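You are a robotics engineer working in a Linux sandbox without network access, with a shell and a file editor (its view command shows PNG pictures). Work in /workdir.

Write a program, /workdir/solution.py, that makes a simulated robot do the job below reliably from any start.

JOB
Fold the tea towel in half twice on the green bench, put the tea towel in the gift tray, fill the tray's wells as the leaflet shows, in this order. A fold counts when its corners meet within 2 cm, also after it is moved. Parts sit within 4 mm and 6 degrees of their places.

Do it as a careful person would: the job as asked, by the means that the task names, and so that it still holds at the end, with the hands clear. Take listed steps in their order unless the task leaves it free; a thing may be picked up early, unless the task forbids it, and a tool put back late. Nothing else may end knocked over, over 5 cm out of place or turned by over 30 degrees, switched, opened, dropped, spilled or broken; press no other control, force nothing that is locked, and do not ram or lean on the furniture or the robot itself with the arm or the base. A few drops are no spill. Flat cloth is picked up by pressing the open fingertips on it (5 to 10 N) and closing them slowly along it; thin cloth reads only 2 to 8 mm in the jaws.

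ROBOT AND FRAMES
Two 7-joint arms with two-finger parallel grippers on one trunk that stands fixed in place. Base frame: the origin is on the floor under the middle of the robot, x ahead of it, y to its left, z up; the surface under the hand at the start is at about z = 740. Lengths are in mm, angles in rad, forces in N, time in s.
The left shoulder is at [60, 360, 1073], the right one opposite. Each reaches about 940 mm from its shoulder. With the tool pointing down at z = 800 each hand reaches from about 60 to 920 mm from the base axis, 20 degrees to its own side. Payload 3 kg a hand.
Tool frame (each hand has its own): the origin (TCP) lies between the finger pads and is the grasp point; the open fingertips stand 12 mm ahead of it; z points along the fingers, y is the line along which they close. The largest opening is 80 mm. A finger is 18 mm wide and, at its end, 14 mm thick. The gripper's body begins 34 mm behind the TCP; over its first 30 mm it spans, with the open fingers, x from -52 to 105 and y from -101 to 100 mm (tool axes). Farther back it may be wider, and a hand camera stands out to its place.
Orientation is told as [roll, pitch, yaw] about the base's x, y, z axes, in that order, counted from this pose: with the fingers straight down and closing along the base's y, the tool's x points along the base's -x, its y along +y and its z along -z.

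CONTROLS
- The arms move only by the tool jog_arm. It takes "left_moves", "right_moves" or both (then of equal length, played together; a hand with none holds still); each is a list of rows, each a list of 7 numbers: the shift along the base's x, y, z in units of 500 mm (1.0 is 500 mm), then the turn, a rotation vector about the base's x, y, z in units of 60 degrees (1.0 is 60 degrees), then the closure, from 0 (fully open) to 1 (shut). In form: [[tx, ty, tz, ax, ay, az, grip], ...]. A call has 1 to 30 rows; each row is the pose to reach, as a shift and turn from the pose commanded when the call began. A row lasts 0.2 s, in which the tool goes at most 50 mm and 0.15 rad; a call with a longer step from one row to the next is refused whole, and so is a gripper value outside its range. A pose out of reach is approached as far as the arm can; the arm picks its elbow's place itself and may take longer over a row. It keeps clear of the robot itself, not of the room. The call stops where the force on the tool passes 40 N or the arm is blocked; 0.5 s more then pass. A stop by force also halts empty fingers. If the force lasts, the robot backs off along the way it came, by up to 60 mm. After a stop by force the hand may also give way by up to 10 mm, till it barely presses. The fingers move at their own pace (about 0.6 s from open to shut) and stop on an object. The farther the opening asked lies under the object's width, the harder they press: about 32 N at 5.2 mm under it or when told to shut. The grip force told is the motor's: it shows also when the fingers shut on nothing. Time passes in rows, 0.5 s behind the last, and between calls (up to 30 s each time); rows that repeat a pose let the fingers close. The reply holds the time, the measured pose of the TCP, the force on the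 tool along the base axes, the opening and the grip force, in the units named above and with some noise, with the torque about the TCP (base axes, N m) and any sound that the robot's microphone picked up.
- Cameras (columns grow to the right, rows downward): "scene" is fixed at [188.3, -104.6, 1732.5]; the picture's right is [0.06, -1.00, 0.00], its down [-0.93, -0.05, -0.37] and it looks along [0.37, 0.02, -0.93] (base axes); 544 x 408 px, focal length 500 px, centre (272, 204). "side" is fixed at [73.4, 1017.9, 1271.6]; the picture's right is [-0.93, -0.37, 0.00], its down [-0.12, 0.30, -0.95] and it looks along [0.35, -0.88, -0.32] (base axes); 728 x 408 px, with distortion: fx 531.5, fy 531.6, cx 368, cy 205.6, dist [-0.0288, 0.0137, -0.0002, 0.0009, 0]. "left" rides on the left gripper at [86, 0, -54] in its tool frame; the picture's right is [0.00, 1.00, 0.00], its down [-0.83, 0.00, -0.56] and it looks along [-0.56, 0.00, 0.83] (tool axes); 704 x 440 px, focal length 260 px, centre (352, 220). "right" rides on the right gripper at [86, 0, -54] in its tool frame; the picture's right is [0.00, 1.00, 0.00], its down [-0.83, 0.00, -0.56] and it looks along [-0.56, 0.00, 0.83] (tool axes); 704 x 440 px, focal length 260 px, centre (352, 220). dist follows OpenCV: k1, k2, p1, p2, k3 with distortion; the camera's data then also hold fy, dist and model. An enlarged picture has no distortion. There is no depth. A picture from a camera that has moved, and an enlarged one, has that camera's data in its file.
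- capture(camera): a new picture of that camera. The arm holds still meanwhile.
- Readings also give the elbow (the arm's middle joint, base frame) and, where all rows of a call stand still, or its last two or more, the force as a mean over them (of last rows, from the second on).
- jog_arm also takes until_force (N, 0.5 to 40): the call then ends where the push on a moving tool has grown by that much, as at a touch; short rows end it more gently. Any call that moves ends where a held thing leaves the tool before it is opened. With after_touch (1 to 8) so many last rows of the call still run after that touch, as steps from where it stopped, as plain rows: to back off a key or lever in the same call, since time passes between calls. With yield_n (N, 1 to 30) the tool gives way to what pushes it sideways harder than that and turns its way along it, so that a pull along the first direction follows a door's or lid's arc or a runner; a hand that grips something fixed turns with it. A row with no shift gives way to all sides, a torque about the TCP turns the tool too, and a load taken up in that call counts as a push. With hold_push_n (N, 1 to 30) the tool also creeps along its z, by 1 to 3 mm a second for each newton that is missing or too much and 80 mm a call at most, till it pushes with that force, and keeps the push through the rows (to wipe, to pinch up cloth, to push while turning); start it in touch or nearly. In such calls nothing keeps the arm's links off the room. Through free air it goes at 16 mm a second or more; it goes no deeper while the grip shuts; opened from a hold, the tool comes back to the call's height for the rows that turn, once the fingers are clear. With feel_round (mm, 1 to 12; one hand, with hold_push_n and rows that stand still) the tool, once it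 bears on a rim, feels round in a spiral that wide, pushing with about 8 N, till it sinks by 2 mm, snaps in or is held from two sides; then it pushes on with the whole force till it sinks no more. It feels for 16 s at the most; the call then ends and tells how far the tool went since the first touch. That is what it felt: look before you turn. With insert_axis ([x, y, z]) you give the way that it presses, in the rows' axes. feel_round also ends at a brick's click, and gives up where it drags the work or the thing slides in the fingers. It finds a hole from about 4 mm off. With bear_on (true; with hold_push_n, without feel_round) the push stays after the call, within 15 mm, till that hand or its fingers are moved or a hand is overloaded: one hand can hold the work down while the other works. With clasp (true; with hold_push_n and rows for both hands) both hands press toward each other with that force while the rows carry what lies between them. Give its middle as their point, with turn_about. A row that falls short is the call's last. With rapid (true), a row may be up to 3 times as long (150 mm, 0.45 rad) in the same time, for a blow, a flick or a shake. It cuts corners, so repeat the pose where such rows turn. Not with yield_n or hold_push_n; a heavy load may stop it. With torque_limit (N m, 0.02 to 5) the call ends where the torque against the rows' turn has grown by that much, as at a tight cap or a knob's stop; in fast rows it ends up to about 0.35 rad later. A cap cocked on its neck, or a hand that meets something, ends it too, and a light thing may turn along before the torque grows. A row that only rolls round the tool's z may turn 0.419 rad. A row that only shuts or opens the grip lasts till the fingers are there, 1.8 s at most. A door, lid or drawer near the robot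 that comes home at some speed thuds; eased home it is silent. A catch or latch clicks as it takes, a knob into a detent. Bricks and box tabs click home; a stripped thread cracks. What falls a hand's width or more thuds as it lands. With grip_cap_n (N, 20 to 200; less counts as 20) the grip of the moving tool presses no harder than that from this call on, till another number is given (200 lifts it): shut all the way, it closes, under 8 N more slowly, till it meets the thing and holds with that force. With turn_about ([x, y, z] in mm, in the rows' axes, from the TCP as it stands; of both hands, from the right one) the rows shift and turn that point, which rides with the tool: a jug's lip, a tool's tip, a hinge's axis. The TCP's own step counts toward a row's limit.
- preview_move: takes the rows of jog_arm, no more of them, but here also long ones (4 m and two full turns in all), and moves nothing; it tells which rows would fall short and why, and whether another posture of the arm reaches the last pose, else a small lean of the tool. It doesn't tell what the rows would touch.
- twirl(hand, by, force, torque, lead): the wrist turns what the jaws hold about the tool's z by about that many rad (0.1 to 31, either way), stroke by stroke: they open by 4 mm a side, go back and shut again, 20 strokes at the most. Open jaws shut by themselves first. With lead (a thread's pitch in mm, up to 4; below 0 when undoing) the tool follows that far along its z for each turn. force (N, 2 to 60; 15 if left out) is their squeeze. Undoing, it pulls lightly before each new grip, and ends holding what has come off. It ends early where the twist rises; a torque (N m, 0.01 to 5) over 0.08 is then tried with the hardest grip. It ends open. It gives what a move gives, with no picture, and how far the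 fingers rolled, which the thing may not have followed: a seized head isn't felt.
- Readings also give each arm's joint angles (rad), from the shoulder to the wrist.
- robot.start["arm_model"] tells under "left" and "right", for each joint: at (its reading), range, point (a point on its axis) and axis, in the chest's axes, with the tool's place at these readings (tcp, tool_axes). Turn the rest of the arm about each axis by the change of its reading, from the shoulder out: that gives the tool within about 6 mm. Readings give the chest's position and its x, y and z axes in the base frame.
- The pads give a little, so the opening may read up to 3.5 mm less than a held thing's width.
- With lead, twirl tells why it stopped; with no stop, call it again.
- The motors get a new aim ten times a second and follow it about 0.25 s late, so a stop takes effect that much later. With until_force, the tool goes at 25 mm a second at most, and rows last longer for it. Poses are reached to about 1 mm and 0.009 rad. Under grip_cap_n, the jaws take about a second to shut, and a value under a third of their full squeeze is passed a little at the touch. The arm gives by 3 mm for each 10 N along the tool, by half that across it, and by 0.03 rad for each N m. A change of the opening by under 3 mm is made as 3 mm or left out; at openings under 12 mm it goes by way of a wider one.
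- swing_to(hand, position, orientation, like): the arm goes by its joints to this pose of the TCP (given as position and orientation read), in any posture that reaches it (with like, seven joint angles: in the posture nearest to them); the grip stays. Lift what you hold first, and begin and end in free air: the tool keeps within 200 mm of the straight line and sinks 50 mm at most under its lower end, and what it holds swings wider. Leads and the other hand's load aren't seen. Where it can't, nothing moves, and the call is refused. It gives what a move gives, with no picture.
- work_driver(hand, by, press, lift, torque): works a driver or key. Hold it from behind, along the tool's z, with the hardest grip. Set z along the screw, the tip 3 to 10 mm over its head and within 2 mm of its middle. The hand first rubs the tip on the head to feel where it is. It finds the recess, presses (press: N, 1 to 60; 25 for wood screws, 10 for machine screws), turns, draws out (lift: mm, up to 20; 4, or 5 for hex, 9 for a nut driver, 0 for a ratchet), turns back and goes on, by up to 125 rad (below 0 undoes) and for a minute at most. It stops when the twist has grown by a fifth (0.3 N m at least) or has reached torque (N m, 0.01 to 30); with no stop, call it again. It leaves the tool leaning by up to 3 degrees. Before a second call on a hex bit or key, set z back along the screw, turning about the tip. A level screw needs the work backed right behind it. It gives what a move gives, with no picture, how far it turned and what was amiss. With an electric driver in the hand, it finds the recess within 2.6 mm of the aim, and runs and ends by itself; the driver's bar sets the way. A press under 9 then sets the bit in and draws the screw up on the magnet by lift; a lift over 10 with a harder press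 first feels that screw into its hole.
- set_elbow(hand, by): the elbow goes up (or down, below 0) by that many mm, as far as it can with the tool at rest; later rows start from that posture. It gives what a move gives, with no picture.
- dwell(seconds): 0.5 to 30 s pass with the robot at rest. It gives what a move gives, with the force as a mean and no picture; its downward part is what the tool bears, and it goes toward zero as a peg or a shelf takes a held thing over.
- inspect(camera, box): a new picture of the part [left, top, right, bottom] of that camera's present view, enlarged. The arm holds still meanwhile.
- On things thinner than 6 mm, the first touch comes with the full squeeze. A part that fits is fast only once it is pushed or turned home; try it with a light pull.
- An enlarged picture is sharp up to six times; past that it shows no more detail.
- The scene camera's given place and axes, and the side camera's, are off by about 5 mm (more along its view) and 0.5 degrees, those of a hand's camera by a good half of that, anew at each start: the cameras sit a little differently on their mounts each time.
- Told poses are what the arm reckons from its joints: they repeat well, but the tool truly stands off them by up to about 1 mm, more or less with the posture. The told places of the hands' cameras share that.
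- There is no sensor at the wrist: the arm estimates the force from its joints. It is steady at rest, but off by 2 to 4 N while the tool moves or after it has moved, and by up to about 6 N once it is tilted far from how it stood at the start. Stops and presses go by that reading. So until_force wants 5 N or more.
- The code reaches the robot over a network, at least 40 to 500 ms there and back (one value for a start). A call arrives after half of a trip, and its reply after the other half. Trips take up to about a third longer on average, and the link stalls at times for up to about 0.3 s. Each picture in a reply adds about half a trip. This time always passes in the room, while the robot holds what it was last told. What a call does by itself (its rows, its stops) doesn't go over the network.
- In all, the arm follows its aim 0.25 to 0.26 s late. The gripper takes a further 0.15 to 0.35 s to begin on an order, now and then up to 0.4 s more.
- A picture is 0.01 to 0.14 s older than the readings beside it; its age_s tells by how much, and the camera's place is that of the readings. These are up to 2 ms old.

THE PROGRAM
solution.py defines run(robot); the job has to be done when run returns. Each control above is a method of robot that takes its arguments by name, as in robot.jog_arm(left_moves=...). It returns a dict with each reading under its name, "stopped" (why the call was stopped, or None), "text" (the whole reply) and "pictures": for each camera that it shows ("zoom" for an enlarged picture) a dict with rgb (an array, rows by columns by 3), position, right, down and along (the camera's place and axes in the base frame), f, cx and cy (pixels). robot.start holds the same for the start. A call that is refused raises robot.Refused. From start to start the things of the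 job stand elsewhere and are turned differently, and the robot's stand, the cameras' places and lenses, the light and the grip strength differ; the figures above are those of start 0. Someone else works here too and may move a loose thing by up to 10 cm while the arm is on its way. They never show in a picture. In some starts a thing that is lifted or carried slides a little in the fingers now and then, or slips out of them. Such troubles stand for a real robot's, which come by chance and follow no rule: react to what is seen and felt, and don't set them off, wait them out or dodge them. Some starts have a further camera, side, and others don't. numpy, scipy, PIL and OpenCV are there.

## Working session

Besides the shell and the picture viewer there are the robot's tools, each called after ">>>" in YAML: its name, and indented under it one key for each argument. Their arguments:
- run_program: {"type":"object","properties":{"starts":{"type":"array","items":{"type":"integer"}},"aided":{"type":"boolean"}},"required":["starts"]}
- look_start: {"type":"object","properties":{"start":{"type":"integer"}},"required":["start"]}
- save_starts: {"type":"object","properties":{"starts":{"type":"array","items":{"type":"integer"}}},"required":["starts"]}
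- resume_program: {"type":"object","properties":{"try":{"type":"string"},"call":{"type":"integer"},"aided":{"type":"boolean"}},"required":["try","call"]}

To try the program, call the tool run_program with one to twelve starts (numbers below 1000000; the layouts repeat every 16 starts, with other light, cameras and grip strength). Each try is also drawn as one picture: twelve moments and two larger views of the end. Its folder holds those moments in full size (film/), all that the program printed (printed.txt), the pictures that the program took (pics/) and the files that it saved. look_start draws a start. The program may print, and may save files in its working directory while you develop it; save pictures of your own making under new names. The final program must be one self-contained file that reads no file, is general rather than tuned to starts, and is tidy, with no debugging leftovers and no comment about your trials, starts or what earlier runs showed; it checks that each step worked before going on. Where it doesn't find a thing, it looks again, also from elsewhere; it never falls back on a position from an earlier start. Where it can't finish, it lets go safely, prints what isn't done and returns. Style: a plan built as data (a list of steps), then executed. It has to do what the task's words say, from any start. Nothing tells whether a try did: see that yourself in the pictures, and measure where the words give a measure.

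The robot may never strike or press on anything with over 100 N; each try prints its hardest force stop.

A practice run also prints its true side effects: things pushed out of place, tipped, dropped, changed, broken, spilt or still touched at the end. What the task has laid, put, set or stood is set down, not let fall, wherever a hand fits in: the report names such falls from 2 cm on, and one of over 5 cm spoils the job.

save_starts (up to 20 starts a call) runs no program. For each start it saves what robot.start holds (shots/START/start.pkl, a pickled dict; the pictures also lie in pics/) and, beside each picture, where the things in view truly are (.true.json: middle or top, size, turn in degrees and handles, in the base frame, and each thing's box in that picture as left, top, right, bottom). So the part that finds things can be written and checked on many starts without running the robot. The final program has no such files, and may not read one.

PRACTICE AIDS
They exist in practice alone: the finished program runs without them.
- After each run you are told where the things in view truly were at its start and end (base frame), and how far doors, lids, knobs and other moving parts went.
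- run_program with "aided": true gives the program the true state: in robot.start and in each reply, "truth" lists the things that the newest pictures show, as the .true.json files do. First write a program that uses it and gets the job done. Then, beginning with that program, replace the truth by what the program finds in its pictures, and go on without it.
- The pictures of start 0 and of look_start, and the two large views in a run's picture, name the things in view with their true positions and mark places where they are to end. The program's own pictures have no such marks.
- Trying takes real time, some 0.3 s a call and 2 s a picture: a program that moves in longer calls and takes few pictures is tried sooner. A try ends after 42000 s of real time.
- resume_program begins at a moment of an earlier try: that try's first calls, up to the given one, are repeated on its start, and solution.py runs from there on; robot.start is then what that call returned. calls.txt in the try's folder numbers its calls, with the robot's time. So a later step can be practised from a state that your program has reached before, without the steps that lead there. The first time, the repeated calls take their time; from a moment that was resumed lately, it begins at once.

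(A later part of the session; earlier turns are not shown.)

```bash
cd /workdir; cat src/f_job.py
```

```text
# Where to pinch, the line along which the fingers close, their opening, the way in which
# the cloth leads from there to the other hand, and whether the fingertips stand on it.
Pinch = namedtuple('Pinch', 'spot closing opening lead on_cloth', defaults=[True])


class Pair(namedtuple('Pair', 'middle angle span lean')):
    """Both hands on a line that runs from the right to the left one; they lean apart and close across it."""

    @classmethod
    def through(cls, right, left, lean=0.0):
        line = left - right
        return cls((right + left) / 2, nearest_turn(angle_of(line), math.pi / 2), norm(line), lean)

    @property
    def forwards(self):
        return -across(heading(self.angle))

    def at(self, x, y, angle=math.pi / 2):
        return self._replace(middle=vec(x, y), angle=angle)

    def closer(self, by):
        return self._replace(span=self.span - 2 * by)

    def spot(self, hand):
        return self.middle + OUTWARDS[hand][1] * heading(self.angle) * self.span / 2

    def apart(self, span):
        """Side by side, as the hands come and go."""
        return self._replace(angle=np.clip(self.angle, 0.9, math.pi - 0.9), span=max(self.span, span), lean=0)

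    def poses(self, high, ahead=0.0, tip=0.0):
        """The hands this high over the bench, shifted and with the fingers tipped across their line."""
        return {hand: airborne(hand, self.spot(hand) + ahead * self.forwards, TOUCH + high,
                               self.angle - (math.pi if hand == 'left' else 0),
                               tip * self.forwards - side * self.lean * heading(self.angle))
                for hand, side in zip(HANDS, (1, -1))}


class Towel:
    """Looking at the towel and handling it; it is always laid by drawing it along as it comes down."""

    def __init__(self, cell, tray):
        self.cell, self.arms = cell, cell.arms
        near_hem = max(cell.near + np.interp(cell.near, [330, 430], [45, 35]), 305)
        self.hems = {-1: near_hem, 1: near_hem + SHORT}
        reach = farthest_left(self.hems[1] - 40)
        self.tray_side = tray.corners()[:, 1].max()
        self.right_y = min(max(min(reach - 20, reach / 2 + 15), self.tray_side + 65), cell.left_edge - 530)
        self.middle = vec(near_hem + SHORT / 2, self.right_y + LONG / 2)
        self.gathered = {}

    # -- looking

    def outline(self, hand, level=BENCH + 2, step=1.5):
        cell = self.cell
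        return Outline(TopView(cell.picture(hand), (cell.near - 20, cell.right_edge),
                               (cell.near + WORK_DEPTH, cell.left_edge + 20), level, step))

    def overview(self, xy, height=420.0):
        """The outline from above, by the right hand's camera unless that hand holds the towel."""
        cell = self.cell
        if self.arms.holds('right'):
            cell.travel(left=cell.viewpoint('left', xy, height, ahead=0.45))
            return self.outline('left')
        cell.travel(opening=80, left=cell.rest_pose('left'),
                    right=cell.viewpoint('right', (xy[0], min(xy[1], self.right_y + 130)), height, ahead=0.5))
        self.arms.untwist(*HANDS)
        return self.outline('right')

    def find(self):
        """Looks from one place after another until the whole towel shows."""
        outlines = []
        for shift in (0, 0), (-60, -330), (90, 0), (90, -330):
            with contextlib.suppress(Trouble):
                outlines.append(self.overview(self.middle + shift))
                if outlines[-1].whole():
                    break
        if not outlines:
            raise Trouble('the towel is nowhere to be seen')
        return max(outlines, key=lambda outline: outline.area)

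    def packet(self, xy, floor):
        """The outline of the twice folded towel, seen from straight above its fold."""
        cell = self.cell
        cell.travel(opening=80, left=cell.rest_pose('left'), right=cell.viewpoint('right', xy, 280, math.pi / 2, 0.45))
        self.arms.untwist(*HANDS)
        return self.outline('right', floor + 4, 1.0)

    def corner_height(self, outline, floor):
        """How high the packet's open corner stands, from how far it seems to move as the camera comes down."""
        middle, along, out = outline.packet_axes()
        spot, level = middle - 92 * along, floor + 4
        self.cell.travel(right=self.cell.viewpoint('right', spot + 85 * out, floor - BENCH + 112, math.pi / 2, 1.9))
        edges, slopes = [], []
        for seen in outline, self.outline('right', level, 1.0):
            edges.append(seen.edges(spot, out, 12)[1] @ out)
            slopes.append((edges[-1] - seen.view.eye[:2] @ out) / (seen.view.eye[2] - level))
        return level - floor + (edges[1] - edges[0]) / (slopes[1] - slopes[0])

    def close_look(self, places, yaws):
        cell = self.cell
        cell.travel(**{hand: cell.viewpoint(hand, xy, 200, yaws[hand]) for hand, xy in places.items()})
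        return {hand: self.outline(hand) for hand in places}

    # -- the fingers on the cloth

    def stance(self, hand, pinch, turn=0.0):
        """The pose for a pinch, leaning only about the line along which the fingers close."""
        out = pinch.spot - SHOULDER[hand]
        side = across(pinch.closing) * math.copysign(1, across(pinch.closing) @ out)
        lean = min(0.55, max(0.0, norm(out) - REACH) / 170 / max(0.2, side @ unit(out)))
        easy = easy_yaw(hand, pinch.spot)
        if lean > 0.22:
            yaw = nearest_turn(angle_of(-side), easy)
        else:
            yaw = nearest_turn(angle_of(side), easy - np.clip(turn / 2, -0.85, 0.85), math.pi)
        return pose(pinch.spot, TOUCH + 5 + 7 * lean, yaw, side * lean)

    def touch_down(self, hands):
        """Sinks slowly until the fingertips bear on the bench or on a pile of cloth."""
        aims = self.arms.aim
        while hands:
            ends = {hand: at_height(aims[hand], TOUCH - 1 + 7 * norm(aims[hand][4:])) for hand in hands}
            stopped = self.arms.move(step=1, options={'until_force': 14}, **ends)
            others = [hand for hand in hands if stopped and hand not in stopped]
            hands = others if len(others) < len(hands) else []

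    def press(self, strokes, push):
        """With the fingertips pressed down, takes each hand through its shifts and openings."""
        self.touch_down(list(strokes))
        rows = {}
        for hand, stroke in strokes.items():
            start = self.arms.aim[hand]
            rows[hand] = [(start, self.arms.opening[hand])] * 2
            rows[hand] += [(shifted(start, *shift), opening) for shift, opening in stroke]
        return self.arms.jog(rows, hold_push_n=push)

    def pleat(self, hands):
        """Closes the fingers along the cloth, so that it rises between them."""
        self.gathered.update({hand: self.arms.opening[hand] for hand in hands})
        if self.press({hand: [(vec(0, 0), self.gathered[hand] * part) for part in np.linspace(0.8, 0, 5)]
                       for hand in hands}, 9.0):
            self.arms.set_jaws(0, *hands)

    def unpleat(self, slides):
        """Presses the pleats down and strokes them open while the hands slide so far; then rises."""
        self.press({hand: [(slide * part, self.gathered[hand] * part) for part in np.linspace(0.2, 1, 5)]
                    for hand, slide in slides.items()}, 8.0)
        self.arms.rise(50, *slides)

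    def take_hold(self, hands, least=TWO_SHEETS):
        """Pleats the cloth and tries the hold with a small lift; a hand with too little tries again, wider."""
        arms, stances = self.arms, dict(self.arms.aim)
        for attempt in range(3):
            if attempt:
                arms.opening.update({hand: min(80.0, self.gathered[hand] + 10) for hand in hands})
                arms.move(step=5, rest=1, **{hand: stances[hand] for hand in hands})
            self.pleat(hands)
            arms.move(step=8, rest=2, **{hand: at_height(arms.aim[hand], TOUCH + 22) for hand in hands})
            hands = [hand for hand in hands if arms.width(hand) < least]
            if not hands:
                return
        raise Trouble('the towel does not come between the fingers')

    def rake(self, inwards):
        """One finger of each hand pins the layers down while the other pushes their edge up against it."""
        arms = self.arms
        for _ in range(3):
            arms.opening.update({hand: arms.width(hand) for hand in HANDS})
            rows = math.ceil(max(arms.opening.values()) / 3.6)
            shut = np.clip(np.arange(-1, rows + 5) / rows, 0, 1)        # the jaws answer later than the arm
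            if rows < 3 or not self.press({hand: [(inwards * (gap - 3) / 2 * (a + b) / 2, gap * (1 - c))
                                                  for a, b, c in zip(shut, shut[1:], shut[2:])]
                                           for hand, gap in arms.opening.items()}, 12.0):
                break
        arms.move(step=8, rest=2, opening=0,
                  **{hand: at_height(shifted(arms.aim[hand], *5 * inwards), TOUCH + 22) for hand in HANDS})
        return all(map(arms.holds, HANDS))

    def clasp(self, hand, end):
        """Closes the fingers, on the way to a pose, on cloth that already stands between them."""
        start, opening = self.arms.aim[hand], self.arms.opening[hand]
        self.arms.jog({hand: [(end + (start - end) * min(1, part * 1.3), opening * part)
                              for part in (*np.linspace(0.9, 0, 10), 0, 0)]})

    def pinch(self, pinches, rise=0.0):
        """Pinches the cloth up; tells for each hand the yaw that has it leading inwards."""
        stances, yaws = {}, {}
        for hand, pinch in pinches.items():
            turn = nearest_turn(angle_of(-OUTWARDS[hand]) - angle_of(pinch.lead), 0)
            stances[hand] = shifted(self.stance(hand, pinch, turn), dz=rise if pinch.on_cloth else 0)
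            easy = easy_yaw(hand, self.middle + OUTWARDS[hand] * LONG / 2)
            yaws[hand] = np.clip(stances[hand][3] + turn, easy - WRIST_TRAVEL + 0.5, easy + WRIST_TRAVEL - 0.5)
            self.arms.opening[hand] = pinch.opening
        self.cell.travel(**stances)
        pressed = [hand for hand, pinch in pinches.items() if pinch.on_cloth]
        if pressed:
            self.take_hold(pressed)
        for hand in pinches.keys() - pressed:
            self.arms.move(step=1, **{hand: shifted(stances[hand], dz=-3.7)})
            self.arms.set_jaws(0, hand)
            self.gathered[hand] = 45.0
        if not all(TWO_SHEETS < self.arms.width(hand) < 20 for hand in pinches):
            raise Trouble('the towel is not between the fingers')
        return yaws

    def check_hold(self, *hands):
        for hand in hands:
            if not self.arms.holds(hand):
                raise Trouble(f'the towel has slipped out of the {hand} hand')

    def let_go(self, *hands):
        """Opens just above the bench and rises."""
        arms = self.arms
        hands = [hand for hand in hands if arms.opening[hand] < 80]
        if hands:
            arms.move(**{hand: at_height(arms.aim[hand], max(arms.aim[hand][2], TOUCH + 7)) for hand in hands})
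            arms.set_jaws(80, *hands)
            arms.rise(50, *hands)

    # -- carrying it by its tips

    def lift(self, starts):
        self.arms.raise_elbows(*starts)
        rises = {}
        for hand, start in starts.items():
            here = self.arms.aim[hand]
            rises[hand] = airborne(hand, here[:2], (here[2] + start[2]) / 2, here[3])
        self.arms.go(step=40, rest=2, within=25, **{hand: [rises[hand], starts[hand]] for hand in starts})
        self.check_hold(*starts)

    def path(self, hand, end, way, length, drag):
        """The poses that lay hanging cloth of this length behind the hand."""
        profile = [(length + drag, length + 15), (length, length - 30), (length / 2, length / 2 - 18),
                   (35, 24), (0, 10)]
        return [airborne(hand, end[:2] - way * back, TOUCH + high, end[3]) for back, high in profile]

    def path_over_edge(self, hand, end):
        """The poses that let the towel down in front of the bench and draw it in over the edge."""
        near = self.cell.near
        profile = [(max(near, 330), SHORT), (near - 33, SHORT), (near - 33, SHORT - 90), (near + 30, 130),
                   (near + 130, 70), (end[0] - 35, 24), (end[0], 10)]
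        return [airborne(hand, (x, end[1]), TOUCH + high, end[3]) for x, high in profile]

    def lay(self, hand, end, way, length, drag):
        """Lifts the towel clear and lays it, moving along way, until the hand is at end."""
        path = self.path(hand, end, way, length, drag)
        self.lift({hand: path[0]})
        self.arms.untwist(hand)
        self.arms.go(step=30, **{hand: path[1:]})
        self.check_hold(hand)

    def stretch_and_lay(self, yaws, way, inset, longest):
        """Pulls the hanging towel taut between the hands and lays it across the bench; tells their span."""
        arms = self.arms
        span = np.clip(norm(arms.aim['left'][:2] - arms.aim['right'][:2]) - 15, 300, longest - 15)
        end, drag = vec(self.hems[way], self.right_y) + inset, min(50, 72 - inset[0])
        ends = {'right': pose(end, 0, yaws['right']), 'left': pose(end + (0, span), 0, yaws['left'])}
        path = (self.path_over_edge if way > 0
                else functools.partial(self.path, way=vec(way, 0), length=SHORT - 20, drag=drag))
        self.lift({hand: path(hand, end)[0] for hand, end in ends.items()})
        arms.move(step=10, options={'until_force': 5.5}, left=shifted(arms.aim['left'], dy=longest - span))
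        self.check_hold(*HANDS)
        taut = arms.aim['left'][1] - arms.aim['right'][1]
        ends['left'][1] = ends['right'][1] + 0.96 * taut
        arms.go(step=30, within=20, **{hand: path(hand, end) for hand, end in ends.items()})
        self.check_hold(*HANDS)
        return taut

    def put_down(self):
        """Lays whatever the hands still hold on the free part of the bench and lets go."""
        arms = self.arms
        held = [hand for hand in HANDS if arms.holds(hand) and arms.aim[hand][2] > TOUCH + 130]
        self.let_go(*(hand for hand in HANDS if not arms.holds(hand) or arms.aim[hand][2] < TOUCH + 30))
        if len(held) == 2:
            middle = (arms.aim['left'][:2] + arms.aim['right'][:2]) / 2
            ends = {hand: arms.aim[hand][:2] - middle + (self.middle[0], max(middle[1], self.right_y + 130))
                    for hand in HANDS}
            arms.move(step=30, **{hand: [airborne(hand, ends[hand], z, arms.aim[hand][3])
                                         for z in (max(arms.aim[hand][2], 1000), TOUCH + 22)] for hand in HANDS})
        elif held:
            hand = held[0]
            self.cell.rest(HANDS[hand == 'left'])
            end = pose(self.middle + OUTWARDS[hand] * 160, 0, arms.aim[hand][3])
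            start = airborne(hand, self.middle - OUTWARDS[hand] * 60, TOUCH + 420, end[3])
            arms.move(step=30, **{hand: [airborne(hand, arms.aim[hand][:2], start[2], end[3]), start,
                                         airborne(hand, end[:2], TOUCH + 20, end[3])]})
        if any(arms.holds(hand) and arms.aim[hand][2] > TOUCH + 45 for hand in HANDS):
            arms.move(step=30, **{hand: airborne(hand, arms.aim[hand][:2], TOUCH + 40, arms.aim[hand][3])
                                  for hand in HANDS if arms.holds(hand)})
        self.let_go(*HANDS)

    # -- carrying it by a line across it

    def follow(self, *stations, **how):
        self.arms.go(**{hand: [station[hand] for station in stations] for hand in HANDS}, **how)

    def come_down(self, pair, opening, tip=0.0):
        """From apart to where the hands all but touch the cloth."""
        self.cell.travel(opening=opening, **pair.apart(220).poses(200))
        self.follow(pair.poses(100), pair.poses(20, 0, tip), pair.poses(8, 0, tip), rest=1)

    def part(self, pair):
        """The hands open, rise and go apart."""
        self.arms.opening.update(left=80.0, right=80.0)
        ends = pair.apart(330).poses(250)
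        self.arms.move(**ends)
        for hand in HANDS:
            if norm(self.arms.aim[hand][:3] - ends[hand][:3]) > 40:
                self.arms.swing(hand, ends[hand])

    def over_the_edge(self, pair, y, length):
        """Lets the cloth hang down in front of the bench, whose edge smooths it as it is drawn in."""
        edge = pair.at(self.cell.near, y)
        turning = pair.at(max(pair.middle[0], 500), (pair.middle[1] + 2 * y) / 3, pair.angle / 2 + math.pi / 4)
        self.follow(pair.poses(100), turning.poses(length + 30), edge.poses(length + 30, -33, -0.3),
                    step=35, rest=3, within=25)
        self.check_hold(*HANDS)
        self.follow(edge.poses(length - 40, -33, -0.4), edge.poses(55, 10, -0.4), edge.poses(40, 50, -0.4), within=25)

    def draw_in(self, end):
        """Drags the cloth in and lets go low over the bench."""
        self.follow(end.poses(35, -40, -0.4), end.poses(17, 0, -0.4), step=25)
        self.check_hold(*HANDS)
        self.arms.set_jaws(40, *HANDS)
        self.follow(end.poses(26, 35, -0.4), end.poses(90, 35, -0.4), step=30, within=40)
        self.part(end)


class Spreader:
    """Opens the heap out between the hands, then lays it afresh and turns it over until it is flat."""

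    FLAP = 80.0         # of the hem that is left lying on top when the towel is turned over

    def __init__(self, towel):
        self.towel, self.cell, self.arms = towel, towel.cell, towel.arms
        self.choices = np.random.default_rng(0)
        self.doubled = 0    # how many times in a row the towel has hung in more than one layer

    def spread(self, passes=30):
        towel, done, troubles = self.towel, [], 0
        for _ in range(passes):
            outline = towel.find()
            if outline.lies_flat() and outline.lies_face_up() and norm(outline.middle - towel.middle) < 90:
                return outline
            move = self.next_move(outline, done, troubles)
            try:
                move(outline, troubles)
                done, troubles = [] if move in (self.shake_out, self.open_out) else [*done, move], 0
            except Trouble as trouble:
                print(f'While spreading the towel: {trouble}.')
                troubles += 1
                towel.put_down()
                self.cell.rest(*HANDS)
        raise Trouble('the towel does not come to lie flat')

    def next_move(self, outline, done, troubles):
        """Chooses by how the towel lies and by the moves done since it was opened out."""
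        _, axis, length, width = outline.box()
        if (outline.middle[1] < self.towel.tray_side + 60 or outline.lies_folded()
                or self.doubled % 3 and troubles < 2 or troubles % 5 == 4):
            return self.shake_out
        if (troubles > 2 or len(done) > 16 or outline.area < 0.58 * LONG * SHORT or abs(axis[0]) > 0.45
                or not (436 if done else 395) < length < 495 or width < 195):
            return self.open_out
        if outline.lies_flat() and not outline.lies_face_up():
            return self.turn_over
        if done[-1:] == [self.lay_afresh]:
            return self.smooth
        if done[-1:] == [self.turn_over] and max(map(outline.bluntness, outline.corners()[:2])) > 0.1:
            return self.open_dog_ears
        if done[-1:] != [self.smooth] and self.hem_is_in_front(outline):
            return self.lay_afresh
        return self.open_out if done[-2:] == [self.turn_over] * 2 else self.turn_over

    def shake_out(self, outline, troubles):
        """Lifts the towel by its top layer alone, so that it falls open, and brings it to the free place."""
        corner = outline.corner(unit(vec(-1, 1)))
        spot = outline.thickest() if troubles else corner + 65 * unit(outline.middle - corner)
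        spot = spot + min(troubles, 2) * self.choices.uniform(-12, 12, 2)
        other, hand = HANDS if norm(spot - SHOULDER['right']) < REACH else HANDS[::-1]
        self.cell.rest(other)
        self.towel.pinch({hand: Pinch(spot, across(unit(spot - SHOULDER[hand])), 38.0, OUTWARDS[other])}, 12)
        self.arms.rise(150, hand)
        self.doubled = 0 if TWO_SHEETS < self.arms.width(hand) < FOUR_SHEETS else self.doubled + 1
        self.towel.put_down()

    # -- from a heap to a sheet

    def open_out(self, outline, troubles):
        """Hung from a tip, the towel ends in a true corner; hung from that, in the opposite one."""
        towel, tips, taut = self.towel, self.sharp_tips(outline), 0.0
        tip = tips[self.choices.integers(np.clip(troubles, 1, len(tips)))]
        if outline.area > 0.58 * LONG * SHORT:
            tip = self.trail(tip)[1]
        for _ in range(3):
            yaws, tip = self.trail(tip)
            if self.arms.aim['left'][1] - tip[0][1] > 335:
                taut = towel.stretch_and_lay({**yaws, **self.take_tips({'right': tip})}, -1, (22, 0), 510)
                towel.let_go('left')
                outline = towel.overview(towel.middle)
                tip = self.upper_corner(outline)
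                if taut > 470 and self.turn_open(outline, tip):
                    break
        self.doubled = int(taut < 370)
        towel.let_go(*HANDS)

    def sharp_tips(self, outline):
        """The outline's tips that the left hand gets to, the most corner-like one first."""
        tips = {tuple(tip.round(-1)): (tip, inwards)
                for tip, inwards in (outline.tip(heading(angle)) for angle in np.arange(12) * math.pi / 6)}
        return sorted(tips.values(), key=lambda tip: 70 * outline.fill(tip[0]) - norm(tip[0] - outline.middle)
                      + 3 * max(0, norm(tip[0] - SHOULDER['left']) - REACH)
                      + 3 * max(0, 270 - norm(tip[0] - SHOULDER['left']))
                      + 9 * max(0, self.cell.near + 10 - tip[0][0], tip[0][1] + 10 - self.cell.left_edge))

    def take_tips(self, tips, rise=0.0):
        """Gathers each tip from both sides, after a close look at it."""
        looks = {hand: nearest_turn(angle_of(inwards), easy_yaw(hand, tip), math.pi)
                 for hand, (tip, inwards) in tips.items()}
        outlines = self.towel.close_look({hand: tip + 15 * inwards for hand, (tip, inwards) in tips.items()}, looks)
        pinches = {}
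        for hand, (tip, inwards) in tips.items():
            tip, inwards = outlines[hand].tip(-inwards, tip, 45)
            spot, half = outlines[hand].cross_section(tip + 40 * inwards, across(inwards))
            if half >= 28:
                pinches[hand] = Pinch(spot, across(inwards), np.clip(2 * half - 22, 42, 80), inwards)
            else:
                pinches[hand] = Pinch(spot - 10 * inwards, across(inwards), 79.0, inwards, False)
        return self.towel.pinch(pinches, rise)

    def trail(self, tip):
        """Lays the towel out behind a tip that stays in the left hand; tells that hand's yaw and the last tip."""
        towel = self.towel
        towel.let_go(*HANDS)
        self.cell.rest('right')
        yaws = self.take_tips({'left': tip}, 6)
        end = pose((towel.middle[0], towel.right_y + 490), 0, yaws['left'])
        towel.lay('left', end, vec(0, 1), 490, 40)
        self.cell.travel(right=self.cell.viewpoint('right', end[:2] - vec(0, 420), 300, 0.8))
        return yaws, towel.outline('right').tip(vec(0, -1))

    def upper_corner(self, outline):
        """Of the corners that the diagonal lay shows, the one whose stripes run on over the middle."""
        behind = self.towel.middle + (240, 20)
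        corners = [outline.tip(unit(vec(1, 0) + 0.5 * OUTWARDS[hand]), behind, 315) for hand in HANDS]
        upper = outline.weave(vec(self.towel.hems[-1] + 117, (corners[0][0][1] + corners[1][0][1]) / 2))
        unlike = [abs(nearest_turn(outline.weave(tip + 55 * inwards) - upper, 0, math.pi / 2))
                  for tip, inwards in corners]
        return corners[int(np.argmin([max(u, 0.14) - 1e-4 * c[0][0] for u, c in zip(unlike, corners)]))]

    def turn_open(self, outline, corner):
        """Turns the upper corner over like a page and lays the towel from its long edge, if it has one."""
        towel = self.towel
        if corner[0][1] > towel.right_y + 240:
            tips, yaws = {'left': corner}, {'right': self.arms.aim['right'][3]}
            far_end = self.arms.aim['right'][:2] - vec(0, 35)
        else:
            tips, yaws = {'right': corner, 'left': outline.tip(vec(0, 1))}, {}
            far_end = tips['left'][0]
            towel.let_go('right')
        if norm(far_end - corner[0]) < 395:
            return False
        yaws.update(self.take_tips(tips))
        towel.stretch_and_lay(yaws, 1, (-10, 40), 400)
        towel.unpleat({hand: 24 * OUTWARDS[hand] + (16, 0) for hand in HANDS})
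        return True

    # -- from a sheet to a flat one

    def near_corners(self, outline):
        return {hand: outline.tip(unit(vec(-1, 0) + 0.8 * OUTWARDS[hand])) for hand in HANDS}

    def hem_is_in_front(self, outline):
        corners = self.near_corners(outline)
        hem = corners['left'][0] - corners['right'][0]
        return (395 < norm(hem) < 475 and abs(hem[0]) < 0.45 * hem[1]
                and min(tip[0] for tip, _ in corners.values()) > self.cell.near)

    def take_hem(self, outline, flap, inset, opening):
        """Pleats both ends of a line that runs this far from the near hem."""
        middle, axis, length, _ = outline.box()
        spots = []
        for out in -axis, axis:
            on_line = outline.edges(middle + out * (length / 2 - 60), across(axis))[1] - flap * across(axis)
            spots.append(outline.edges(on_line, out)[1] - inset * out)
        pair = Pair.through(*spots)
        self.towel.come_down(pair, opening)
        self.towel.take_hold(HANDS)
        return pair

    def lay_afresh(self, outline, troubles):
        """Hangs the towel from its near hem and lays it again, with that hem over the bench's edge."""
        towel, flap = self.towel, 38.0 + 3 * troubles
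        pair = self.take_hem(outline, flap, 30, 46.0 + 6 * troubles)
        edge, length = pair.at(self.cell.near, towel.middle[1]), SHORT - flap - 18
        towel.follow(pair.poses(length + 30), edge.poses(length + 30, length + 150), step=35, rest=3, within=25)
        towel.check_hold(*HANDS)
        towel.follow(edge.poses(length + 10, length + 145), edge.poses(length - 28, length + 37), edge.poses(65, 120),
                     edge.poses(55, 10, -0.3), edge.poses(35, -22, -0.3), within=20)
        towel.check_hold(*HANDS)
        self.arms.set_jaws(60, *HANDS)
        towel.follow(edge.poses(120, 30), within=40)
        self.draw_back(towel.overview(towel.middle))

    def draw_back(self, outline):
        """Slides the far corners back, so that the near hem comes in over the edge."""
        starts, strokes = {}, {}
        for hand, corner, out in zip(HANDS, outline.corners()[2:], outline.bisectors()[2:]):
            way = vec(np.clip(self.towel.hems[1] - corner[0], 80, 145), 0) + 3 * OUTWARDS[hand]
            end = airborne(hand, corner - 25 * out + way, TOUCH)
            starts[hand] = shifted(end, *-way, 7 + 12 * norm(end[4:]))
            strokes[hand] = [(way * part, 0) for part in np.linspace(0.1, 1, 10)]
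        self.cell.travel(opening=0, **starts)
        self.towel.press(strokes, 6.0)
        self.arms.rise(50, *HANDS)

    def iron(self, outline, left, right):
        """Ploughs these two corners open, presses them down and draws the towel taut between them."""
        arms, outs, glides = self.arms, {'left': outline.bisectors()[left], 'right': outline.bisectors()[right]}, {}
        corners = {hand: outline.corner(out) for hand, out in outs.items()}
        for hand, close in self.towel.close_look(corners, dict.fromkeys(HANDS, 0.0)).items():
            corner = close.corner(outs[hand], corners[hand])
            run_up, beyond = (60, 12) if close.bluntness(corner) > 0.1 else (20, -8)
            end = airborne(hand, corner + beyond * outs[hand], TOUCH)
            glides[hand] = [shifted(end, *-back * outs[hand], high + 12 * norm(end[4:]))
                            for back, high in ((run_up, 11), (14, 9), (0, 3.5))]
        self.cell.travel(opening=0, **{hand: glide[0] for hand, glide in glides.items()})
        arms.move(step=8, **glides)
        self.towel.press({hand: [(out * slide, 0) for slide in (3, 6, 9, 12)] for hand, out in outs.items()}, 6.0)
        arms.rise(50, *HANDS)

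    def open_dog_ears(self, outline, _):
        self.iron(outline, 1, 0)

    def smooth(self, outline, _):
        """Irons along both diagonals, or only in front while a far corner is tucked under."""
        tucked = max(map(outline.bluntness, outline.corners()[2:])) > BLUNT
        for left, right in [(1, 0)] if tucked else [(2, 0), (1, 3)]:
            self.iron(outline, left, right)

    def turn_over(self, outline, troubles):
        """Turns what is tucked under to the top, where it falls open as the towel is laid."""
        towel, body = self.towel, SHORT - self.FLAP
        pair = self.take_hem(outline, self.FLAP, self.choices.uniform(18, 26), 54.0 + 6 * troubles)
        towel.over_the_edge(pair, towel.middle[1], body - 20)
        towel.draw_in(pair.at(towel.hems[-1] + body - 10, towel.middle[1]))
```

```bash
cd /workdir; cat src/a_base.py src/e_cell.py src/g_fold.py
```

```text
"""Fold the tea towel twice, lay it in the gift tray and fill the tray's wells.

Lengths are in mm and angles in rad, in the base frame.  A pose is the vector
[x, y, z, yaw, lean_x, lean_y]: the hand is turned by yaw about the vertical
and its fingers then swing from straight down towards (lean_x, lean_y).
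"""
import contextlib
import functools
import itertools
import math
from collections import Counter, namedtuple

import cv2
import numpy as np
from scipy import ndimage, optimize, signal, sparse
from scipy.sparse.csgraph import dijkstra
from scipy.spatial.transform import Rotation

HANDS = ('left', 'right')
SHOULDER = {'left': np.array([60.0, 360.0]), 'right': np.array([60.0, -360.0])}
BENCH = 740.0           # height of the bench top
TOUCH = BENCH + 13      # height of the TCP with the fingertips on the bench
REACH = 765.0           # from the shoulder, fingers straight down on the bench
WRIST_TRAVEL = 2.65     # to either side of its middle
FINGERS_DOWN = np.diag([-1.0, 1.0, -1.0])


class Trouble(Exception):
    """A step did not have the effect that it should have."""


# ---------------------------------------------------------------- geometry

def vec(*values):
    return np.array(values, float)


def norm(v):
    return float(np.linalg.norm(v))


def unit(v):
    return np.asarray(v, float) / max(norm(v), 1e-9)


def heading(angle):
    return vec(math.cos(angle), math.sin(angle))


def angle_of(v):
    return math.atan2(v[1], v[0])


def across(v):
    return vec(-v[1], v[0])


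def nearest_turn(angle, to, period=2 * math.pi):
    return angle + period * round((to - angle) / period)


def pose(xy, z, yaw=0.0, lean=(0.0, 0.0)):
    return vec(xy[0], xy[1], z, yaw, lean[0], lean[1])


def shifted(p, dx=0.0, dy=0.0, dz=0.0):
    return p + vec(dx, dy, dz, 0, 0, 0)


def at_height(p, z):
    return shifted(p, dz=z - p[2])


def tool_axes(p):
    turn = Rotation.from_rotvec([p[5], -p[4], 0]) * Rotation.from_rotvec([0, 0, p[3]])
    return turn.as_matrix() @ FINGERS_DOWN


def read_axes(orientation):
    return Rotation.from_euler('xyz', orientation).as_matrix() @ FINGERS_DOWN


def reach_limits(z):
    """How near to and far from its shoulder a hand gets at this height, fingers straight down."""
    return (np.interp(z, [760, 830, 980, 1100], [250, 325, 325, 200]),
            np.interp(z, [900, 1100, 1250, 1350], [REACH, 735, 665, 595]))


def within_reach(hand, p):
    out = p[:2] - SHOULDER[hand]
    nearest, farthest = reach_limits(p[2])
    return nearest - 25 < norm(out) - 170 * p[4:] @ unit(out) < farthest + 5


def farthest_left(x, reach=REACH):
    """The largest y that the right hand gets to on the bench at this x."""
    return SHOULDER['right'][1] + math.sqrt(max(0.0, reach ** 2 - (x - SHOULDER['right'][0]) ** 2))


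def airborne(hand, xy, z, yaw=0.0, lean=(0.0, 0.0)):
    """A pose that leans further outwards or inwards as far as the arm needs to get there."""
    out = np.asarray(xy, float) - SHOULDER[hand]
    wrist = norm(out) - 200 * unit(out) @ lean
    more = np.clip((wrist - np.clip(wrist, *reach_limits(z))) / 200, -0.5, 0.7)
    most = np.interp(norm(out), [290, 560, 800], [0.05, 0.42, 1.2]) + max(0.0, z - 770) / 600
    return pose(xy, z, yaw, lean + unit(out) * min(more, most - unit(out) @ lean))


def raised(hand, p, z):
    return airborne(hand, p[:2], z, p[3], p[4:])


def easy_yaw(hand, xy):
    """The yaw that has the wrist in the middle of its travel."""
    return angle_of(np.asarray(xy)[:2] - SHOULDER[hand]) + (-0.785 if hand == 'left' else 0.785)


# ---------------------------------------------------------------- the robot

def rows_for(change, step):
    """How many rows a change of pose takes."""
    return math.ceil(max(norm(change[:3]) / step, (abs(change[3]) + norm(change[4:])) / 0.14, 1) - 1e-6)


class Arms:
    """Moves the hands along poses and keeps their latest readings."""

    def __init__(self, robot):
        self.robot = robot
        self.reading = dict(robot.start)
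        self.aim = {hand: pose((0, 0), 0) for hand in HANDS}
        self.aim = {hand: self.measured(hand) for hand in HANDS}
        self.opening = {hand: 80.0 if self.width(hand) > 40 else 0.0 for hand in HANDS}

    def width(self, hand):
        return float(self.reading[hand + '_width'])

    def holds(self, hand):
        return self.opening[hand] == 0 and self.width(hand) > 0.6

    def force(self, hand):
        return np.array(self.reading[hand + '_ft_force'], float)

    def measured(self, hand):
        axes = read_axes(self.reading[hand + '_orientation'])
        lean = unit(axes[:2, 2]) * math.acos(min(1.0, -axes[2, 2]))
        rest = Rotation.from_rotvec([-lean[1], lean[0], 0]).as_matrix() @ axes
        yaw = nearest_turn(angle_of(-rest[:2, 0]), self.aim[hand][3])
        return vec(*self.reading[hand + '_position'], yaw, *lean)

    def as_moves(self, steps):
        """The robot's form of steps, which maps a hand to its rows, each a pose and an opening."""
        moves = {}
        for hand, rows in steps.items():
            start = self.aim[hand]
            back = tool_axes(start).T
            moves[hand + '_moves'] = [
                [*map(float, (p[:3] - start[:3]) / 500),
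                 *map(float, Rotation.from_matrix(tool_axes(p) @ back).as_rotvec() / (math.pi / 3)),
                 float(np.clip(1 - opening / 80, 0, 1))]
                for p, opening in rows]
        return moves

    def can_follow(self, hand, way):
        return 'short' not in self.robot.preview_move(**self.as_moves({hand: [(p, 0) for p in way]}))['text']

    def jog(self, steps, **options):
        reply = self.robot.jog_arm(**self.as_moves(steps), **options)
        self.reading.update(reply)
        cut_short = reply['stopped'] or 'hold_push_n' in options or 'out of reach' in reply['text']
        for hand, rows in steps.items():
            self.aim[hand], self.opening[hand] = rows[-1][0].copy(), rows[-1][1]
            here = self.measured(hand)
            if 'hold_push_n' in options:
                self.aim[hand] = shifted(here, dz=-0.3 * max(0.0, self.force(hand)[2]))
            elif cut_short or norm(here[:3] - self.aim[hand][:3]) > 8:
                self.aim[hand] = here
        return reply['stopped']

    def move(self, step=45.0, rest=0, opening=None, options=None, **ways):
        """Takes each named hand through its poses, together; tells what stopped them."""
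        ways = {hand: [self.aim[hand], *np.atleast_2d(way)] for hand, way in ways.items()}
        rows = {hand: [] for hand in ways}
        for leg in range(1, len(next(iter(ways.values())))):
            spans = [way[leg] - way[leg - 1] for way in ways.values()]
            count = max(rows_for(span, step) for span in spans)
            for hand, span in zip(ways, spans):
                rows[hand] += [ways[hand][leg - 1] + span * (i + 1) / count for i in range(count)]
        for hand in rows:
            width = self.opening[hand] if opening is None else opening
            rows[hand] = [(p, width) for p in rows[hand] + rows[hand][-1:] * rest]
        while any(rows.values()):
            count = min(30, *(self.rows_in_one_call(hand, rows[hand]) for hand in rows))
            stopped = self.jog({hand: rows[hand][:count] for hand in rows}, **(options or {}))
            if stopped:
                return stopped
            rows = {hand: rows[hand][count:] for hand in rows}
            if any(left and rows_for(left[0][0] - self.aim[hand], 49) > 1 for hand, left in rows.items()):
                return 'out of reach'
        return None

    def rows_in_one_call(self, hand, rows):
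        turned = [abs(p[3] - self.aim[hand][3]) > 2.6 for p, _ in rows]
        return turned.index(True) if any(turned) else len(rows)

    def go(self, within=12.0, **how):
        """A move that has to arrive."""
        stopped = self.move(**how)
        for hand in HANDS:
            if hand in how:
                miss = norm(self.measured(hand)[:3] - np.atleast_2d(how[hand])[-1][:3])
                if miss > within:
                    raise Trouble(f'the {hand} hand stayed {miss:.0f} mm short: {stopped}')

    def rise(self, by, *hands):
        self.move(**{hand: raised(hand, self.aim[hand], self.aim[hand][2] + by) for hand in hands})

    def swing(self, hand, target):
        """Goes by the joints to a pose in free air, into the posture with the elbow straight up."""
        orientation = Rotation.from_matrix(tool_axes(target) @ FINGERS_DOWN).as_euler('xyz')
        mirror, bearing = -1 if hand == 'left' else 1, angle_of(target[:2] - SHOULDER[hand])
        with contextlib.suppress(self.robot.Refused):
            self.reading.update(self.robot.swing_to(
                hand=hand, position=target[:3].tolist(), orientation=orientation.tolist(),
                like=[mirror * bearing, -0.2, 0, 2.2, 0, 1.1, float(mirror * (bearing - target[3]))]))
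            self.aim[hand] = target.copy()
            self.aim[hand] = self.measured(hand)

    def untwist(self, *hands, most=0.6):
        """Brings back elbows that have wandered round to the side; the hands have to be in free air."""
        for hand in hands:
            if abs(self.reading[hand + '_joint angles'][2]) > most:
                self.swing(hand, self.aim[hand])

    def raise_elbows(self, *hands):
        """Does the same for elbows that have only begun to wander, with the hands at rest."""
        for hand in hands:
            if abs(self.reading[hand + '_joint angles'][2]) > 0.25:
                with contextlib.suppress(self.robot.Refused):
                    self.reading.update(self.robot.set_elbow(hand=hand, by=200))

    def set_jaws(self, opening, *hands, **options):
        self.jog({hand: [(self.aim[hand], opening)] for hand in hands}, **options)


# ---------------------------------------------------------------- the job

WORK_DEPTH = 428.0      # from the bench's near edge; the leaflet stands behind
OUTWARDS = {'left': vec(0, 1), 'right': vec(0, -1)}


class Cell:
    """The robot at its bench: what is known of the place, and how to look at it."""

    def __init__(self, robot):
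        self.robot, self.arms = robot, Arms(robot)
        self.cast = {hand: None for hand in HANDS}
        self.mount = {hand: np.zeros(6) for hand in HANDS}
        self.near = self.left_edge = self.right_edge = None

    def picture(self, hand):
        data = self.robot.capture(camera=hand)['pictures'][hand]
        picture = Picture(data, self.arms.width(hand), self.cast[hand], self.mount[hand])
        self.cast[hand] = picture.cast
        return picture

    def rest_pose(self, hand):
        return pose((380, 660) if hand == 'left' else (420, -330), 1080)

    def viewpoint(self, hand, xy, height, yaw=0.0, ahead=0.3):
        """A pose with the camera at this height over the bench and xy well in view."""
        at = np.asarray(xy) + (86 - ahead * height) * heading(yaw)
        return airborne(hand, at, BENCH + height - 54, yaw)

    def travel(self, opening=None, **targets):
        """Takes the hands up, over and down to their poses."""
        ways = {}
        for hand, target in targets.items():
            here = self.arms.aim[hand]
            z = max(min(here[2], 1000), min(target[2], 1000), BENCH + 100)
            ways[hand] = [raised(hand, here, max(z, here[2])), raised(hand, target, max(z, target[2])),
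                          shifted(target, dz=12 * (target[2] < z)), target]
        self.arms.go(rest=1, opening=opening, **ways)

    def rest(self, *hands):
        """Takes empty hands out of the way; one that is hindered goes again after the other, at last by its joints."""
        hindered = list(hands)
        for hand in hands * 2:
            with contextlib.suppress(Trouble):
                if hand in hindered:
                    self.travel(opening=80, **{hand: self.rest_pose(hand)})
                    hindered.remove(hand)
        for hand in hindered:
            self.arms.swing(hand, self.rest_pose(hand))
        self.arms.untwist(*hands)

    def survey(self):
        self.arms.go(left=pose((370, 450), 1150, 0, (-0.12, 0)),
                     right=pose((370, -170), 1150, 0, (-0.12, 0)), opening=80, rest=1)
        pictures = [self.picture(hand) for hand in HANDS]
        self.near, self.left_edge, self.right_edge = find_bench(pictures)
        return pictures


class Folder:
    """Makes the two folds and takes the packet to the tray."""

    BITES = vec(42, 35)     # how much of the side the near and the far hand rake up

    def __init__(self, towel):
        self.towel, self.cell, self.arms = towel, towel.cell, towel.arms
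        self.crease = vec(max(self.cell.near + 230, 555), max(towel.tray_side, -150) + SHORT / 2 + 52)

    def middle_line(self, outline, inset):
        """The hands over both ends of the line that halves the towel's length, the right one in front."""
        middle, axis, _, width = outline.box()
        front, back = (np.mean(outline.edges(middle + out * (width / 2 - 50), axis), axis=0)
                       for out in (across(axis), -across(axis)))
        line = unit(back - front)
        front, back = outline.edges(front, line)
        return Pair.through(front + inset * line, back - inset * line)

    def along_side(self, outline, axis, depths, insets):
        """The near and the far end of a line that runs this deep inside the side that faces the tray."""
        middle, axis = outline.box()[0], axis * math.copysign(1, axis[0])
        inwards, ends = across(axis), []
        for out, depth, inset in zip((-axis, axis), depths, insets):
            side = outline.edges(middle + 80 * out, inwards)[0]
            ends.append(outline.edges(side + 26 * inwards, out)[1] + (depth - 26) * inwards - inset * out)
        return ends

    def fold_once(self, outline):
        """Lifted by both ends of its middle line, the towel hangs in halves; so it is laid down again."""
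        towel, pair = self.towel, self.middle_line(outline, 24)
        towel.come_down(pair, 40)
        towel.take_hold(HANDS)
        towel.over_the_edge(pair, self.crease[1], LONG / 2 - 13)
        towel.draw_in(pair.at(*self.crease))
        return towel.overview(self.crease - (40, 0))

    def take_side(self, outline, slack):
        """Rakes up the side that faces the tray; tells where the hands are and where they have to lay it."""
        towel, inwards = self.towel, outline.box()[1]
        spots = self.along_side(outline, across(inwards), (self.BITES - 8) / 2, (20, 22))
        ends = [outline.edges(spot, inwards, 20)[1] - (bite - 3) * inwards for spot, bite in zip(spots, self.BITES)]
        pair = Pair.through(*spots, 0.2)
        self.arms.opening.update(right=self.BITES[0] + 8, left=self.BITES[1] + 8)
        towel.come_down(pair, None, -0.02)
        if not (towel.rake(inwards) and 3.7 - 0.2 * slack < self.arms.width('right') < 10.5):
            self.arms.set_jaws(40, *HANDS)
            self.arms.rise(60, *HANDS)
            towel.part(pair)
            raise Trouble('the fingers have not got both layers of the side')
        return pair._replace(middle=pair.middle + 23 * inwards), Pair.through(*ends, pair.lean).closer(-1)

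    def fold_again(self, outline, slack):
        """Turns one side over onto the other."""
        towel, (pair, end) = self.towel, self.take_side(outline, slack)
        towel.follow(pair.poses(70, -45), pair.poses(105, -norm(end.middle - pair.middle) / 2, 0.1), step=30)
        towel.follow(end.poses(70, 45, 0.3), end.poses(22, 0, 0.35), step=20, rest=1)
        towel.check_hold(*HANDS)
        self.arms.set_jaws(40, *HANDS)
        towel.follow(end.poses(22, -14, 0.2), end.poses(35, -26, 0.2), end.poses(80, -36),
                     step=10, within=40, opening=80)
        self.stroke_down(end)
        towel.part(end)
        return towel.packet(end.middle - (0, 60), BENCH)

    def stroke_down(self, pair):
        """One finger of each hand pins the packet while the other strokes its open side flat."""
        self.towel.follow(*(pair.poses(high, 16, -0.015) for high in (60, 22, 10)), rest=1, opening=0, within=20)
        stroke = [(-pair.forwards * max(0, gap - 5) / 2, gap) for gap in np.linspace(10, 70, 12)]
        self.towel.press(dict.fromkeys(HANDS, stroke), 9.0)
        self.arms.rise(50, *HANDS)

    def draw_near(self, outline):
        """Slides the packet towards the tray where its closed corner is a long reach for the right hand."""
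        near, far = self.along_side(outline, outline.box()[1], (30, 30), (0, 0))
        way = vec(0, farthest_left(far[0] + 30, REACH - 10) - far[1])
        if way[1] > -10:
            return outline
        self.cell.travel(opening=80, right=pose((near + far) / 2, TOUCH + 10, angle_of(far - near) + math.pi / 2))
        self.towel.press({'right': [(way * part, 80) for part in np.linspace(0.05, 1, 20)]}, 6.0)
        self.arms.rise(50, 'right')
        return self.towel.packet(outline.middle + way, BENCH)

    def plough(self, pair):
        """A finger of the left hand runs along under the lifted fold and stands it up between the jaws."""
        for deeper in 0, 7, 14:
            for entry in 65, 55, 45, 30:
                stations = (entry, 70, -11), (entry, 16, -11), (entry - 5, 16, 20 + deeper), (13, 16, 27 + deeper)
                way = [pair.closer(by).poses(high, ahead, 0.25)['left'] for by, high, ahead in stations]
                if self.arms.can_follow('left', way):
                    break
            self.arms.go(step=12, rest=1, left=way)
            self.towel.clasp('left', pair.closer(13).poses(9, deeper - 9)['left'])
            if self.arms.width('left') > FOUR_SHEETS:
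                return
            self.towel.let_go('left')
        raise Trouble('the fold does not come between the fingers')

    def put_in_tray(self, outline, tray):
        """Takes it by the fold, the closed corner first, and draws it in over the tray's wall."""
        towel, outline = self.towel, self.draw_near(outline)
        pair = Pair.through(*self.along_side(outline, outline.box()[1], (25, 25), (25, 20))[::-1], 0.25)
        towel.come_down(pair, 60)
        self.arms.move(opening=80, left=pair.poses(70)['left'])
        towel.take_hold(['right'], FOUR_SHEETS)
        self.arms.go(step=8, rest=2, right=at_height(self.arms.aim['right'], TOUCH + 85))
        towel.check_hold('right')
        self.plough(pair)
        pair = pair.closer(4)
        end = pair.at(*tray.compartment, angle_of(tray.along) + math.pi)
        towel.follow(pair.poses(65, -15), end.poses(70, 100, 0.2), end.poses(60, 20, 0.2), end.poses(36, -55, 0.2),
                     end.poses(26, -38, 0.2), step=20, within=20)
        towel.check_hold(*HANDS)
        self.arms.set_jaws(40, *HANDS)
        self.arms.move(step=30, **{hand: [end.poses(50, -55, 0.2)[hand], end.poses(high, -45)[hand]]
                                   for hand, high in zip(HANDS, (100, 200))})
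        self.arms.move(left=[shifted(self.arms.aim['left'], *by * end.forwards, dz) for by, dz in ((120, 0), (300, 80))])
        return towel.packet(tray.compartment, TRAY_FLOOR)
```

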